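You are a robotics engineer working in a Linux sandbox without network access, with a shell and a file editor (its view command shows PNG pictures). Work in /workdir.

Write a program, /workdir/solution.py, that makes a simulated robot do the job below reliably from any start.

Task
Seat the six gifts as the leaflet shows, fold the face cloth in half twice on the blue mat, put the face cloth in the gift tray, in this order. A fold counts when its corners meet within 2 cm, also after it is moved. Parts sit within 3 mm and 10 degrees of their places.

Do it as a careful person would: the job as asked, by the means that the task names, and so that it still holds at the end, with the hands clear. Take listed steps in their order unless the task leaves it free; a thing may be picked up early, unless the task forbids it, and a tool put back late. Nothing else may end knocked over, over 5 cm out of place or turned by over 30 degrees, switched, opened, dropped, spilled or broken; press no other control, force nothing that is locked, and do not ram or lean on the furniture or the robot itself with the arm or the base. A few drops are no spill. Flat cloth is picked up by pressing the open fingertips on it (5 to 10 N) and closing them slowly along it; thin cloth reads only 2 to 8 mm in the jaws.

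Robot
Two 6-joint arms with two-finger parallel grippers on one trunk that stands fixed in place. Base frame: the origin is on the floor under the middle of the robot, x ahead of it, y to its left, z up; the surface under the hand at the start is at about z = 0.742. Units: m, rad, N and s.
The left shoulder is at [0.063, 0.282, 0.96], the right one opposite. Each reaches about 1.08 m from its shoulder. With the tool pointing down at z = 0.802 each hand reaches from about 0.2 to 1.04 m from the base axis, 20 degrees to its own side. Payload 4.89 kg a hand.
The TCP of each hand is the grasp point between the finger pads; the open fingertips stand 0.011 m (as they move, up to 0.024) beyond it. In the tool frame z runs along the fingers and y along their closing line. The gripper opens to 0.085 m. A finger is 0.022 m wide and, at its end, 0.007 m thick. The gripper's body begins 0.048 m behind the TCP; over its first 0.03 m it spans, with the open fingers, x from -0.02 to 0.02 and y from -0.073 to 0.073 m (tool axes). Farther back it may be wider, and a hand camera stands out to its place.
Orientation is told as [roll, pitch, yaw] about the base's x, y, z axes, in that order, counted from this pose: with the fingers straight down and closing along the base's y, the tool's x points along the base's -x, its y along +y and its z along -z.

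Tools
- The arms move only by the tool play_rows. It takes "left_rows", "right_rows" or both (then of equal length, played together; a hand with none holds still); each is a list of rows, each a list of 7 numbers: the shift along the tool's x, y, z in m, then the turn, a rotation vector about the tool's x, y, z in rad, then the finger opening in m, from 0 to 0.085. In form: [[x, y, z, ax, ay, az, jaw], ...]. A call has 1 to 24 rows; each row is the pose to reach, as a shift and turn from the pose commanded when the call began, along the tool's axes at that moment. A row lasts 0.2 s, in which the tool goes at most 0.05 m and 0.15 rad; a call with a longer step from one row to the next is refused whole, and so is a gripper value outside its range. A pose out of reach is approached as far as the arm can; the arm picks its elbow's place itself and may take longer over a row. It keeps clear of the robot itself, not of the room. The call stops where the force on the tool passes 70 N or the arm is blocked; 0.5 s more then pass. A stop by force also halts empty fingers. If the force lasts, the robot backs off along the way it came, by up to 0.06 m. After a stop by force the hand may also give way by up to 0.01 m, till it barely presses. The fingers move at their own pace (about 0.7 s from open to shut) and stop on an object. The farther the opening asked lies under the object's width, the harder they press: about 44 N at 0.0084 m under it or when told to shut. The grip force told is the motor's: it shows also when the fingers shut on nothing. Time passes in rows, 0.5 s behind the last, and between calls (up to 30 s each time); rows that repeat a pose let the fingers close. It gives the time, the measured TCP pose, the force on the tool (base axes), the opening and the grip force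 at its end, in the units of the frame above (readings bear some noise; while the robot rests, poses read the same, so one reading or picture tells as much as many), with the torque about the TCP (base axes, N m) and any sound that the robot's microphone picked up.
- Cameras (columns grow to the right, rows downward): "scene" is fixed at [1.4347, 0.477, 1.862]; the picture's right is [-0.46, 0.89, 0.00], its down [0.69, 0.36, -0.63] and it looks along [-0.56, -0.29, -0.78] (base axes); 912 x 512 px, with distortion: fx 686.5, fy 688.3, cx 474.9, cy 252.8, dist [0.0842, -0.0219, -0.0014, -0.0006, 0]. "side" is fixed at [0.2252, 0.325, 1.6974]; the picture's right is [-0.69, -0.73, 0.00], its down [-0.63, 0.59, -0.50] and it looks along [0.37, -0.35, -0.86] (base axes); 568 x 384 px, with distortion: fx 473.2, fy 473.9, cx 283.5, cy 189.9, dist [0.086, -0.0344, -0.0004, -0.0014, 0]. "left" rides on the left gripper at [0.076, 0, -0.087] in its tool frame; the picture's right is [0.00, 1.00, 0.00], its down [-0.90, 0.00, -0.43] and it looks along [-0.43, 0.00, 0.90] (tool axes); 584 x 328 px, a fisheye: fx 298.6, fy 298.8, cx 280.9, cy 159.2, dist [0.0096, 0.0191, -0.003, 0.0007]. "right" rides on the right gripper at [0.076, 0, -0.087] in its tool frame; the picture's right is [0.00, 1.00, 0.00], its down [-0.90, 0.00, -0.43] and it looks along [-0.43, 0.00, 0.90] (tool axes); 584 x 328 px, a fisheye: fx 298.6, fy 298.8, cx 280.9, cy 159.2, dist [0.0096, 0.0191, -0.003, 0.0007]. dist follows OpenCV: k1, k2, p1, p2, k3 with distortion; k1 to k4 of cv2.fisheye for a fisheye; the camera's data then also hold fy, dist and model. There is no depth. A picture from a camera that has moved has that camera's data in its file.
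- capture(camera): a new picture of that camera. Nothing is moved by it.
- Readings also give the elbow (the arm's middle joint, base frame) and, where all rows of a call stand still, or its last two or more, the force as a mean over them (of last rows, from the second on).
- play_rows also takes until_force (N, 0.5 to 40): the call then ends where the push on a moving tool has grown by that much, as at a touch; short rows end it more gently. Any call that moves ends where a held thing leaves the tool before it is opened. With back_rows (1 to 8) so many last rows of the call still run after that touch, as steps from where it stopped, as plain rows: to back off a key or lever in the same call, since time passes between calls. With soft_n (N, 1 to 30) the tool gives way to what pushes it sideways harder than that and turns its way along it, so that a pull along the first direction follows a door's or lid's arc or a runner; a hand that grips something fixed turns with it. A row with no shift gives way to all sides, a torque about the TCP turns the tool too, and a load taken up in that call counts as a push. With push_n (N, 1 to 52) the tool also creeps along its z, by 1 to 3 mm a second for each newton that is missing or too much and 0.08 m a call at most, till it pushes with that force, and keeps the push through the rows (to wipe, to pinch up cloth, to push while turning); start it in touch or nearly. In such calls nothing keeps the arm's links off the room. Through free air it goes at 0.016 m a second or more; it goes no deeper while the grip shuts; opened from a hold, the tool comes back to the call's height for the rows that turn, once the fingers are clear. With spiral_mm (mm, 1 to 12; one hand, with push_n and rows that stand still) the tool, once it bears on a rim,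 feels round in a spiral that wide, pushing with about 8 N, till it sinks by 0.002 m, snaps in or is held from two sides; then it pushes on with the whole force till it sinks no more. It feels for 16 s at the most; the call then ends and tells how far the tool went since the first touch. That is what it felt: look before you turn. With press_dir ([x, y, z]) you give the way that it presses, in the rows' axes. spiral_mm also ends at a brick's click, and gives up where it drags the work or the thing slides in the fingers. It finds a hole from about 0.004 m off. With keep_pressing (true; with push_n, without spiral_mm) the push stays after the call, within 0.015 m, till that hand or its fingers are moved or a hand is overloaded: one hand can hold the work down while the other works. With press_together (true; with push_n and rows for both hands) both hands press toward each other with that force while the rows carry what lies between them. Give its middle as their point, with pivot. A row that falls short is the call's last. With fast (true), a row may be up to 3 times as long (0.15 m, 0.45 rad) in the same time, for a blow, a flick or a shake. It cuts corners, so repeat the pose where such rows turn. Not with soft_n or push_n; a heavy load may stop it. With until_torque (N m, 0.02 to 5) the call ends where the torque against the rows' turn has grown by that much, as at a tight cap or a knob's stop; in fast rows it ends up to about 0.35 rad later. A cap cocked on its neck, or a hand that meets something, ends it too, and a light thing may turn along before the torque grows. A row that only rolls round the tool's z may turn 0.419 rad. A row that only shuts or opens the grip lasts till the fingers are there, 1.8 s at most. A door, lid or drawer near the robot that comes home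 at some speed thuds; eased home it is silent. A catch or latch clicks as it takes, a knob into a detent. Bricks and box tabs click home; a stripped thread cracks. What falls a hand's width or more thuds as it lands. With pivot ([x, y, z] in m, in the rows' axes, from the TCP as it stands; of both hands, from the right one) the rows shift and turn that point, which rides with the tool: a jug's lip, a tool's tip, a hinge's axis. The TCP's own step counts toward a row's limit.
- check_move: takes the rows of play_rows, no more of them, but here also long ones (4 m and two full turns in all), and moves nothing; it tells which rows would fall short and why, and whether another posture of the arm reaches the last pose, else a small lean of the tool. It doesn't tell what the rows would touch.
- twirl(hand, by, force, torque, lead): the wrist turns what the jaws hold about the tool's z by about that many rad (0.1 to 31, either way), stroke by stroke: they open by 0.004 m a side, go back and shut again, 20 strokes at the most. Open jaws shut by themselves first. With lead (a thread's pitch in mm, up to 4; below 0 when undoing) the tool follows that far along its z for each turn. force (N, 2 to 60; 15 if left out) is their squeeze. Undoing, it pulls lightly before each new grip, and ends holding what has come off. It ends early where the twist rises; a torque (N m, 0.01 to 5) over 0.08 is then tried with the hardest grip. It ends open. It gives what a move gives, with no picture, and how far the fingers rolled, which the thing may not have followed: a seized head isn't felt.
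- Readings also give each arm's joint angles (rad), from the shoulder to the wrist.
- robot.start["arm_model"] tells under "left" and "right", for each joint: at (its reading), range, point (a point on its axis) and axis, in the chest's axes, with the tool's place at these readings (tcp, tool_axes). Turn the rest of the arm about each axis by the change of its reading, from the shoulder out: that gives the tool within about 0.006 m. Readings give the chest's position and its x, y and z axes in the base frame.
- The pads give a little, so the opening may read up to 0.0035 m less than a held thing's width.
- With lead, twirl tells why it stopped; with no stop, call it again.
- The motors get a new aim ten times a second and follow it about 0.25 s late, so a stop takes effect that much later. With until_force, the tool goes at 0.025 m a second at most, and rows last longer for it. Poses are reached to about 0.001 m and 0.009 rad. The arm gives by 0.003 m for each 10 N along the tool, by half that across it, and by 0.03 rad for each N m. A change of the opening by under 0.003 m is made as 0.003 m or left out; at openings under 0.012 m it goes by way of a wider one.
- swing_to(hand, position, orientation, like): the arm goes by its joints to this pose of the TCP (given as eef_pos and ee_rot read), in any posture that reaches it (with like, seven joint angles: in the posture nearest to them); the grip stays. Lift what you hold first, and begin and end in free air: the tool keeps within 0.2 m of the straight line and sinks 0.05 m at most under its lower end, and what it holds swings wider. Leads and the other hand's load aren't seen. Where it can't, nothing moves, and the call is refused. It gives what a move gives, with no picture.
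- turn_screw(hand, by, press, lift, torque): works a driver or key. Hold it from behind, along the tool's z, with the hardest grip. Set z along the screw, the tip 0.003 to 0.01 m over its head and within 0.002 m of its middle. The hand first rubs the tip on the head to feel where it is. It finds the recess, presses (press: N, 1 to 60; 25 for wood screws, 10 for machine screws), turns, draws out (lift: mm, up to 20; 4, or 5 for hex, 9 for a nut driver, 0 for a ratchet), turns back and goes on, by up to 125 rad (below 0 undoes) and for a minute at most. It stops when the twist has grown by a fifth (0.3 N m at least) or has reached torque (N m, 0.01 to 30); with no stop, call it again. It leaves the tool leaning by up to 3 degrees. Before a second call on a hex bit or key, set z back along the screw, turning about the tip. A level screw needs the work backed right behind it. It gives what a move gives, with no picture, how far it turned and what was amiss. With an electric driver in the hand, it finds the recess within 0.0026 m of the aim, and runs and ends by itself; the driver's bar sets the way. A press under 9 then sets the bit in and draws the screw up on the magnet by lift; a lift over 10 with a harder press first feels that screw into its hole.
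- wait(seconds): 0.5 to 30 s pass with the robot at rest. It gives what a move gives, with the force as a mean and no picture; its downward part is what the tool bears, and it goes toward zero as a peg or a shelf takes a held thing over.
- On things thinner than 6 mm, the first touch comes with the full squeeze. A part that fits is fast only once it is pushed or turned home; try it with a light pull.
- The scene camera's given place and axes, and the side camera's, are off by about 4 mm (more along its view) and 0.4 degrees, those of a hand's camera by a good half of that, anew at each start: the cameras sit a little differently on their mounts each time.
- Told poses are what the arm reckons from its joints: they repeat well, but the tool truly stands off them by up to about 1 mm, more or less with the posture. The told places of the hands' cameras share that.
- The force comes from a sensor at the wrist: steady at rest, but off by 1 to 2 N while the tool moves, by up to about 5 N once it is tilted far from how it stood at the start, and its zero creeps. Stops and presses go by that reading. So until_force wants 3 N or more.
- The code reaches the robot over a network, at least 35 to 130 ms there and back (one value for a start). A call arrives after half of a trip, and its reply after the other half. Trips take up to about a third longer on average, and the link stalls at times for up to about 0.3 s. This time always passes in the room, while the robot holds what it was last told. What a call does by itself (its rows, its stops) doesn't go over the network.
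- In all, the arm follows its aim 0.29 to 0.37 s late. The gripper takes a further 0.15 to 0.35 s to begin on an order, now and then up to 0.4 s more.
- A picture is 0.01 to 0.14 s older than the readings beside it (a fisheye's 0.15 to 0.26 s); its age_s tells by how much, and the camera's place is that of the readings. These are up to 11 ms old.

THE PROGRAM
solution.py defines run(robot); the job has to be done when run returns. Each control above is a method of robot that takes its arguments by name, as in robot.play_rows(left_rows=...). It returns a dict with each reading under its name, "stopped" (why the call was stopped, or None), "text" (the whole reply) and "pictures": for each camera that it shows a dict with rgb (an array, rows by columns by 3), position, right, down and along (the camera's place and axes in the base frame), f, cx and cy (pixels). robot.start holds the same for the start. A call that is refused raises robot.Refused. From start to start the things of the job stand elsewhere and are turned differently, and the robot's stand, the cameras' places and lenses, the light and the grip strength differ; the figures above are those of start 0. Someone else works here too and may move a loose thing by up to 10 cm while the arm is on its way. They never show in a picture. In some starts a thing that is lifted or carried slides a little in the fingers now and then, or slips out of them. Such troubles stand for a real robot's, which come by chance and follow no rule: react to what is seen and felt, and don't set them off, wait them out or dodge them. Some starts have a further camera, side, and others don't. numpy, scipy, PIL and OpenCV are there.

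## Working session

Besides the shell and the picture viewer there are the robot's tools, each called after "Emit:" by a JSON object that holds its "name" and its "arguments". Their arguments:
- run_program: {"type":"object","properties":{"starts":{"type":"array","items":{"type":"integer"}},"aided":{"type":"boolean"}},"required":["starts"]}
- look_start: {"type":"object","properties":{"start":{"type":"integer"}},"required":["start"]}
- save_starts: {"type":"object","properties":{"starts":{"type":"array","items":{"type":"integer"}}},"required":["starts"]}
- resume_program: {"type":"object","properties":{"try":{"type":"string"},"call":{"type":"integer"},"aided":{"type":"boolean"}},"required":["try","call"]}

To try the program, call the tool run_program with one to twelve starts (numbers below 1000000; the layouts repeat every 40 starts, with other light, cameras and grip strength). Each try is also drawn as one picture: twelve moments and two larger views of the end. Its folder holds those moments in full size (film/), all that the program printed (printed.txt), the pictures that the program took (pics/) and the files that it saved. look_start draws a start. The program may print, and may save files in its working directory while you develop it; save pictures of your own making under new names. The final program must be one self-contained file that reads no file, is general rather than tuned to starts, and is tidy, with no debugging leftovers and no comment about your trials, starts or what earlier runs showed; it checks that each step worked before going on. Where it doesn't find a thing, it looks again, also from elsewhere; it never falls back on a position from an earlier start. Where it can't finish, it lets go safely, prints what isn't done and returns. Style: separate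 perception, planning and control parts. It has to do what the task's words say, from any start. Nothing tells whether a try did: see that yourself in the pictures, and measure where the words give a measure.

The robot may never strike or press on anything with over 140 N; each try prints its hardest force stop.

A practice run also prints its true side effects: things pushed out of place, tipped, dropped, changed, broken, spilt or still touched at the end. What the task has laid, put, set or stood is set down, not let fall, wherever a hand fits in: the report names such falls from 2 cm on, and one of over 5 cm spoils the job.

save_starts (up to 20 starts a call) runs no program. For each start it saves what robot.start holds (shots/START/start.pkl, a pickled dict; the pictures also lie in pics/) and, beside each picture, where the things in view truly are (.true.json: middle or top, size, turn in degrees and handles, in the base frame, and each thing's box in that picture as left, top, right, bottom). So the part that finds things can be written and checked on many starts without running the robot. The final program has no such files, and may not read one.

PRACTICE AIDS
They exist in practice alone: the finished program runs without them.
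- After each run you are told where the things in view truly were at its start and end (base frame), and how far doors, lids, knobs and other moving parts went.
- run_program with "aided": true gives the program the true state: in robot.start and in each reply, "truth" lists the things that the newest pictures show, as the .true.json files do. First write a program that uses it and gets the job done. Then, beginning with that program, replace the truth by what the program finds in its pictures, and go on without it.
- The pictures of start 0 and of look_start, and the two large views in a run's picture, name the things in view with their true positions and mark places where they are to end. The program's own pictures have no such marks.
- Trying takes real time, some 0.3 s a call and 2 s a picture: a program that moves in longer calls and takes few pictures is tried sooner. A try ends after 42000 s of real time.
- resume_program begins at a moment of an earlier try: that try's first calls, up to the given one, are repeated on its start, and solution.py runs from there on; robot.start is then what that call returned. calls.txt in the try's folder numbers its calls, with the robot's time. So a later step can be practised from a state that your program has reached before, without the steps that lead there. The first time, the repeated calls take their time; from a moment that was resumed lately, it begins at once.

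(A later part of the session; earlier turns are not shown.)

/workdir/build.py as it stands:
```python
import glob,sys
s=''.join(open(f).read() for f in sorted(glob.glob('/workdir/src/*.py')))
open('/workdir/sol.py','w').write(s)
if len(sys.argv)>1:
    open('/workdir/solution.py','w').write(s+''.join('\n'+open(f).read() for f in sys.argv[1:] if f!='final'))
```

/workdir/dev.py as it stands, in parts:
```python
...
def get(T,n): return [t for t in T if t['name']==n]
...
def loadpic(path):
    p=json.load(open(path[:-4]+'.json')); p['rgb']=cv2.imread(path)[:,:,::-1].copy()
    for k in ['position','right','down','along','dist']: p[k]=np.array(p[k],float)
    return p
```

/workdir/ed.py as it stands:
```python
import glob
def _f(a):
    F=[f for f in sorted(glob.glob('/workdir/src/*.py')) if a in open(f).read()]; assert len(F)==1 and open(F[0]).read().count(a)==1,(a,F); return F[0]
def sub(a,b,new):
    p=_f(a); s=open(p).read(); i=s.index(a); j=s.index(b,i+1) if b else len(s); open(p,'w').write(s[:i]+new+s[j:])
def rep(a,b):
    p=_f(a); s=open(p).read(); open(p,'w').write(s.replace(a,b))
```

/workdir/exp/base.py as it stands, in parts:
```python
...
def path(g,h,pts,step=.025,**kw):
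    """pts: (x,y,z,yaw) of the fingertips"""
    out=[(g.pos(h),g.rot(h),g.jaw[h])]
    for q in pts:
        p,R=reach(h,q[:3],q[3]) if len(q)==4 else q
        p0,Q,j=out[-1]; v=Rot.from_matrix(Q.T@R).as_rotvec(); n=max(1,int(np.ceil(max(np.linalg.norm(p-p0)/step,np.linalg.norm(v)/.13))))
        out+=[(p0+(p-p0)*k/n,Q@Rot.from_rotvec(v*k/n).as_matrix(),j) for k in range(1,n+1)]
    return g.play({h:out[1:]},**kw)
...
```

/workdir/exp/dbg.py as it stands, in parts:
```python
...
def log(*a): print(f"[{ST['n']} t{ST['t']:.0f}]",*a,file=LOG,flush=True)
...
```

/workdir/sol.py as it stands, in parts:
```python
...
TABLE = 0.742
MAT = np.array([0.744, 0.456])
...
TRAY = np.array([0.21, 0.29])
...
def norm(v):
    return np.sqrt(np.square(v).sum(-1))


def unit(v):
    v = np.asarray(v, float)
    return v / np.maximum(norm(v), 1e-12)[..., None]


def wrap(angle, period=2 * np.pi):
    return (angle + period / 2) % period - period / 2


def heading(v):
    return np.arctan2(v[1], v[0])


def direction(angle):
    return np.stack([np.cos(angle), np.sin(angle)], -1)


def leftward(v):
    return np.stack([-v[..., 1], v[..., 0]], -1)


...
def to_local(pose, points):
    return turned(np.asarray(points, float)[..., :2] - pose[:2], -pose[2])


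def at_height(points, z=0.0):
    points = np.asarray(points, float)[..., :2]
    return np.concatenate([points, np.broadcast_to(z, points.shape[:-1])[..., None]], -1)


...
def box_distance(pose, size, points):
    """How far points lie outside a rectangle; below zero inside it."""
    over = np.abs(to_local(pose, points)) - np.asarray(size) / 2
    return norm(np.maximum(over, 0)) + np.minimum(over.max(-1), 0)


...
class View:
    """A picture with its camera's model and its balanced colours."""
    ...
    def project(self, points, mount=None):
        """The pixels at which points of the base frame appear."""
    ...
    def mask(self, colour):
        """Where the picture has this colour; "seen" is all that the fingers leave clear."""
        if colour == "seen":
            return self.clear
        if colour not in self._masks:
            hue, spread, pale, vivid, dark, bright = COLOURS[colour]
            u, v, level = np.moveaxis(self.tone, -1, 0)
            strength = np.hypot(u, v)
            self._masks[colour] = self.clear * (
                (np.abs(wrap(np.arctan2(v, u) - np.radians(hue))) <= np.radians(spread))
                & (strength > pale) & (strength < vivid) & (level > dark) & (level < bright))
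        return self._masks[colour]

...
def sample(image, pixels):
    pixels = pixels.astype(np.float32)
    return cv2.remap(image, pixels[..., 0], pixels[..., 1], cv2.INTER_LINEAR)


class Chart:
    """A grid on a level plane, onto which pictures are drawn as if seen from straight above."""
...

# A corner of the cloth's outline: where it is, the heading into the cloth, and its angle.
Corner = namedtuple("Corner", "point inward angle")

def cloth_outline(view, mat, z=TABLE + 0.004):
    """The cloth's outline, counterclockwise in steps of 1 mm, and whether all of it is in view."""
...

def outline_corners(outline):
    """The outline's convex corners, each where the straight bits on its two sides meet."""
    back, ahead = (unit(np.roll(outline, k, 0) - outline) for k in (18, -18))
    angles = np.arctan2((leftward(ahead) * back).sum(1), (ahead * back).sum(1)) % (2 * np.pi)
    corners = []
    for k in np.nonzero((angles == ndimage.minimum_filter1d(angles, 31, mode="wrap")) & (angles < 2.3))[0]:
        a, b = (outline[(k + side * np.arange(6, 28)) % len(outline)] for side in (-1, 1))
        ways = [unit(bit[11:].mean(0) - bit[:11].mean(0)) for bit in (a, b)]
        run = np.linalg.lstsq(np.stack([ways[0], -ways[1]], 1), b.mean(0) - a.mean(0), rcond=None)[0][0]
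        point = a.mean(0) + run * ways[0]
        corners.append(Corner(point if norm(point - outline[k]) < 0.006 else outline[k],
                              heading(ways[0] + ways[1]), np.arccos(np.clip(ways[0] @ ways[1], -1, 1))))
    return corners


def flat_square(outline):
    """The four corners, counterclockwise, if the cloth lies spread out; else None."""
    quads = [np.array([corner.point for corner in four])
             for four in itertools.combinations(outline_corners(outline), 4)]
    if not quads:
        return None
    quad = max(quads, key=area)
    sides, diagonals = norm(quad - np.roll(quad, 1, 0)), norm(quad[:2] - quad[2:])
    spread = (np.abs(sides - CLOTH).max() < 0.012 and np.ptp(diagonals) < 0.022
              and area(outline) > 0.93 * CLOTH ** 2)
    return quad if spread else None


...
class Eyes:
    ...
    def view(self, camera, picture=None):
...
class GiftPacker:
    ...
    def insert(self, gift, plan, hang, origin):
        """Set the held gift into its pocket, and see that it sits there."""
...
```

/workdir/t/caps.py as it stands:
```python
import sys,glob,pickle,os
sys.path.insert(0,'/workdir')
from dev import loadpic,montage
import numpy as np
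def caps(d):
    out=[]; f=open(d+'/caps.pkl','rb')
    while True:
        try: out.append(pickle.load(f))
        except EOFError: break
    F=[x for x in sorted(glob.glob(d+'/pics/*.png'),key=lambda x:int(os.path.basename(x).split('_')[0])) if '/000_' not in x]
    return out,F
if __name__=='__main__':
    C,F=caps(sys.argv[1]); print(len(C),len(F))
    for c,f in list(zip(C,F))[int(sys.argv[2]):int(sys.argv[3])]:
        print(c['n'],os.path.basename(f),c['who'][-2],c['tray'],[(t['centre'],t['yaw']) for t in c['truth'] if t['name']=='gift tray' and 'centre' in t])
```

View /workdir/v/m0.png

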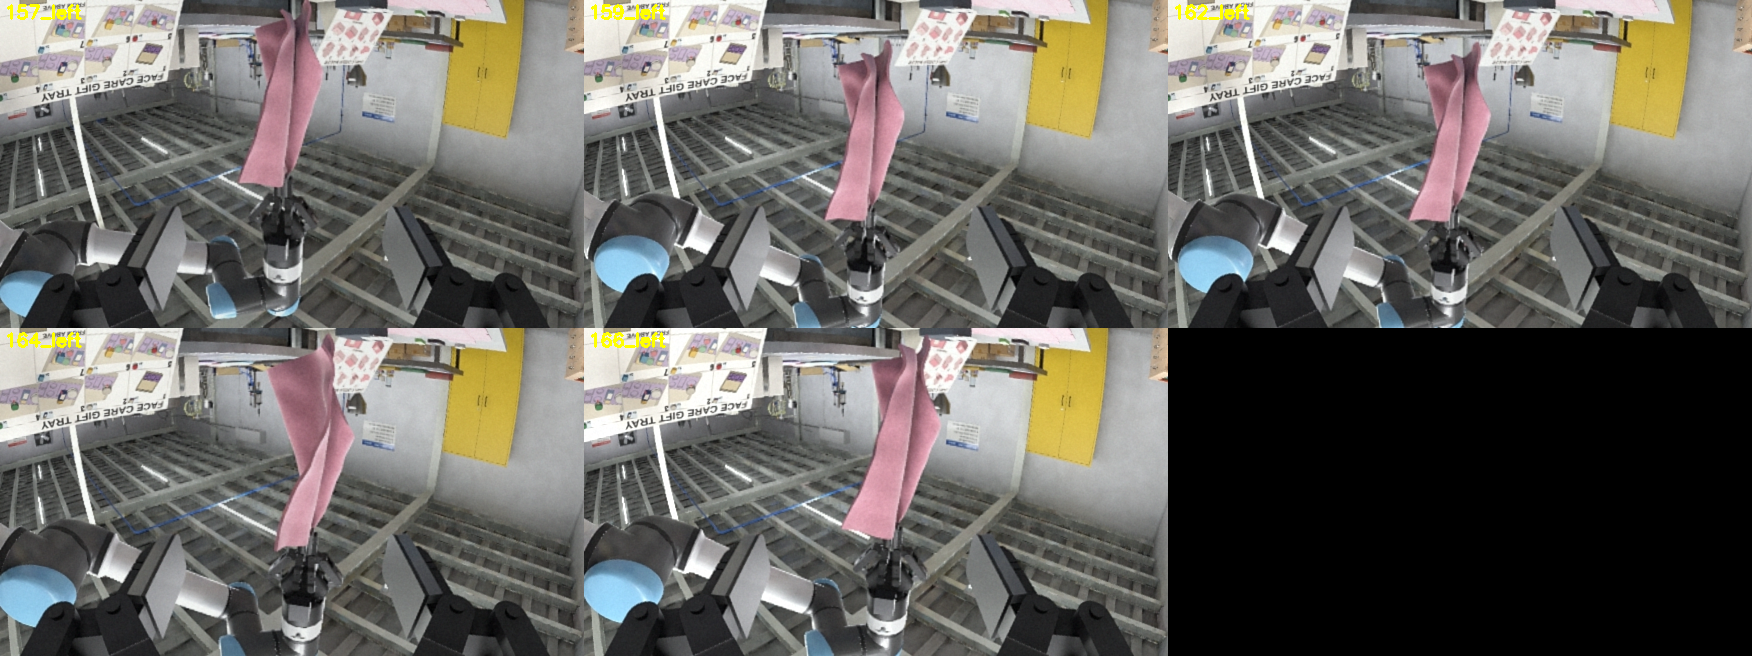

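```bash
cd /workdir && cat > t/states.py <<'E'
import sys,glob,os
sys.path.insert(0,'/workdir/t')
from caps import *; from dev import *; from sol import *
def states(pat):
    for d in sorted(glob.glob('/workdir/runs/%s*'%pat)):
        if not os.path.exists(d+'/caps.pkl'): continue
        C,F=caps(d); F=F[-len(C):]
        for c,f in zip(C,F):
            if 'find_cloth' in c['who'] and os.path.exists(d+'/state%d.pkl'%c['n']) and get(c['truth'] or [],'face cloth'):
                yield d[14:17]+':'+d.split('start')[1]+':%d'%c['n'],View(loadpic(f),None,c['mount'],c['width']),c,np.array(get(c['truth'],'face cloth')[0]['own_corners'])
E
python - <<'E'
import sys; sys.path.insert(0,'t')
from states import *
for name,v,c,K in states('023'):
    ch=Chart(c['mat'],MAT+.2,.003); px=v.project(at_height(ch.points,.745)); T=sample(v.tone,px); rgb=sample(v.rgb,px); s=sample(v.clear,px)>.9; d=box_distance(c['mat'],MAT,ch.points)
    cl=ndimage.binary_erosion((T[...,0]>0)&(d<-.02)&(box_distance(c['tray'],TRAY,ch.points)>.03)&s,iterations=2); x=to_local(c['mat'],ch.points); sg=-np.sign(to_local(c['mat'],c['tray'])[0])
    tb=s&(x[...,0]*sg>.4)&(abs(x[...,1])<.2)
    f=lambda m:' '.join(str(np.percentile(a[m],[3,50,97]).round(2)) for a in (T[...,0],T[...,1])) if m.any() else ''
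    if name[-3:] in('127','129','179','182','161','130','184'): print(name,v.balance.round(2),'cloth',f(cl),np.median(rgb[cl],0),'table',f(tb),np.median(rgb[tb],0) if tb.any() else '')
E
```

```text
023:71:127 [-0.02  0.04  4.61] cloth [0.33 0.36 0.4 ] [0.06 0.07 0.09] [192.8672 135.     151.    ] table [0.   0.01 0.01] [-0.03 -0.03 -0.02] [165.3438 166.2979 168.0566]
023:71:184 [-0.01  0.03  4.7 ] cloth [0.32 0.36 0.4 ] [0.07 0.08 0.09] [207.8887 146.0898 163.8594] table [0.   0.01 0.01] [-0.03 -0.02 -0.02] [185.7031 186.8438 188.8311]
023:83:129 [-0.    0.01  4.99] cloth [0.19 0.23 0.37] [0.08 0.09 0.1 ] [254.0635 201.4688 222.1655] table  
023:83:179 [-0.    0.01  5.07] cloth [0.12 0.17 0.38] [0.07 0.09 0.11] [254.2344 214.4316 236.8643] table  
023:89:130 [ 0.08 -0.06  4.88] cloth [0.19 0.26 0.38] [0.08 0.08 0.1 ] [254.626  180.8535 184.5625] table [-0.02  0.    0.01] [-0.02 -0.01  0.02] [227.4189 209.3906 193.0332]
023:89:161 [ 0.08 -0.07  4.96] cloth [0.1  0.2  0.38] [0.07 0.08 0.1 ] [254.4746 191.25   194.6719] table [-0.02  0.    0.01] [-0.02 -0.01  0.01] [240.4824 221.0059 204.0078]
023:89:182 [ 0.08 -0.06  4.95] cloth [0.08 0.22 0.39] [0.06 0.08 0.1 ] [254.2207 187.9487 190.5146] table [-0.03  0.    0.01] [-0.02 -0.01  0.02] [240.375  220.9453 203.998 ]
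```

```bash
cd /workdir && python - <<'E'
from ed import *
sub('''            self._masks[colour] = self.clear * (''','''        return self._masks[colour]''','''            match = ((np.abs(wrap(np.arctan2(v, u) - np.radians(hue))) <= np.radians(spread))
                     & (strength > pale) & (strength < vivid) & (level > dark) & (level < bright))
            if colour == "pink":  # in bright light its red is cut off, and only its blue tinge tells
                match |= (self.rgb[..., 0] > 243) & (self.rgb[..., 1] < 247) & (u > 0.02) & (v > 0.04)
            self._masks[colour] = self.clear * match
''')
rep('''# A corner of the cloth's outline: where it is, the heading into the cloth, and its angle.
Corner = namedtuple("Corner", "point inward angle")''','''# A corner of the cloth's outline: where it is, the heading into the cloth, its angle, and from
# 0 to 1 how much it looks like one of the cloth's own rather than the end of a crease.
Corner = namedtuple("Corner", "point inward angle own")''')
sub('def outline_corners','def flat_square','''def outline_corners(view, outline, z=TABLE + 0.004):
    """The outline's convex corners, each where the straight bits on its two sides meet."""
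    back, ahead = (unit(np.roll(outline, k, 0) - outline) for k in (18, -18))
    angles = np.arctan2((leftward(ahead) * back).sum(1), (ahead * back).sum(1)) % (2 * np.pi)
    shade = np.log(cv2.GaussianBlur(view.rgb[..., 1], (0, 0), 0.8) + 4)
    corners = []
    for k in np.nonzero((angles == ndimage.minimum_filter1d(angles, 31, mode="wrap")) & (angles < 2.3))[0]:
        a, b = (outline[(k + side * np.arange(6, 34)) % len(outline)] for side in (-1, 1))
        ways = [unit(bit[14:].mean(0) - bit[:14].mean(0)) for bit in (a, b)]
        run = np.linalg.lstsq(np.stack([ways[0], -ways[1]], 1), b.mean(0) - a.mean(0), rcond=None)[0][0]
        point, inward = a.mean(0) + run * ways[0], heading(ways[0] + ways[1])
        angle, blunt = np.arccos(np.clip(ways[0] @ ways[1], -1, 1)), norm(outline - point).min()
        point = point if blunt < 0.006 else outline[k]
        fan = np.linspace(0, 0.035, 12)[:, None, None] * direction(inward + angle * np.linspace(-0.4, 0.4, 9))
        uneven = np.ptp(sample(shade, view.project(at_height(point + 0.011 * direction(inward) + fan, z))))
        flaws = ((angle - np.pi / 2) / 0.3, max(0.0, blunt - 0.002) / 0.002, max(0.0, uneven - 0.1) / 0.15)
        FEAT.append((np.degrees(angle),blunt*1000,uneven))
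        corners.append(Corner(point, inward, angle, 1 / (1 + np.square(flaws).sum())))
    return corners
FEAT=[]

''')
E
python build.py; cat > t/feat.py <<'E'
import sys; sys.path.insert(0,'t')
from states import *; import sol
T=[];Fa=[]
for name,v,c,K in states(sys.argv[1]):
    o,w=cloth_outline(v,c['mat']); sol.FEAT.clear(); C=outline_corners(v,o)
    for k,f in zip(C,sol.FEAT): (T if norm(K[:,:2]-k.point).min()<.012 else Fa).append('%d/%.1f/%.2f=%.1f'%(*f,k.own))
print('TRUE',' '.join(T)); print('FALSE',' '.join(Fa))
E
python t/feat.py 023
```

```text
TRUE 82/3.2/0.27=0.4 98/2.5/0.10=0.8 101/2.0/0.07=0.7 90/2.2/0.05=1.0 106/0.8/0.06=0.5 91/1.9/0.06=1.0 114/0.3/0.07=0.3 41/20.4/0.15=0.0 67/5.2/0.14=0.2 86/4.5/0.33=0.2 84/1.2/0.65=0.1 103/2.8/0.42=0.2 41/14.4/0.11=0.0 118/0.9/0.63=0.1 91/2.0/0.34=0.3 99/2.8/0.08=0.7 91/1.2/0.06=1.0 94/2.6/0.08=0.9 64/8.2/0.15=0.1 97/1.8/0.14=0.8 96/1.6/0.15=0.8 96/1.1/0.17=0.7 83/4.9/0.51=0.1 40/7.4/0.07=0.1 89/3.1/0.28=0.4 89/4.4/0.04=0.4 132/0.4/0.49=0.1 91/3.2/0.05=0.7 97/2.1/0.05=0.9 90/2.8/0.12=0.9 123/0.5/0.54=0.1 130/1.0/0.54=0.1 131/1.0/0.57=0.1
FALSE 71/5.1/0.20=0.2 137/0.7/0.31=0.1 117/1.7/0.33=0.2 81/5.5/0.09=0.2 155/0.7/0.14=0.1 81/3.2/0.09=0.6 138/0.5/0.19=0.1 110/3.6/0.30=0.2 87/3.8/0.42=0.2 125/1.5/0.59=0.1 115/2.4/0.58=0.1 125/0.9/0.62=0.1 105/2.4/0.54=0.1 93/6.9/0.66=0.0 111/2.2/0.35=0.2 103/4.2/0.34=0.2 90/4.1/0.08=0.5 74/5.7/0.23=0.2 66/7.9/0.17=0.1 84/3.3/0.09=0.6 85/4.3/0.07=0.4 90/5.0/0.49=0.1 86/3.7/0.05=0.6 70/9.1/0.11=0.1 72/3.9/0.19=0.3 105/2.3/0.26=0.3 116/2.5/0.12=0.3 83/4.5/0.20=0.3 94/5.6/0.11=0.2 88/4.3/0.19=0.4 88/5.9/0.29=0.2 115/0.9/0.56=0.1 107/4.2/0.59=0.1 89/4.6/0.21=0.3 92/3.5/0.41=0.2 112/1.4/0.54=0.1 124/1.8/0.61=0.1 95/4.3/0.20=0.3 100/2.6/0.47=0.1 118/1.1/0.57=0.1
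```

```bash
cd /workdir && ls && wc -l src/*.py
```

```text
build.py
cv.py
cz.py
dev.py
ed.py
exp
lg.sh
montage.py
pics
pv.py
res.py
runs
shots
sol.py
solution.py
src
start0
t
v
   66 src/00_head.py
   80 src/10_geometry.py
  375 src/20_see.py
   68 src/25_see_cloth.py
  282 src/40_plan.py
  259 src/45_plan_cloth.py
  463 src/60_control.py
   83 src/65_control_cloth.py
   18 src/90_run.py
 1694 total
```

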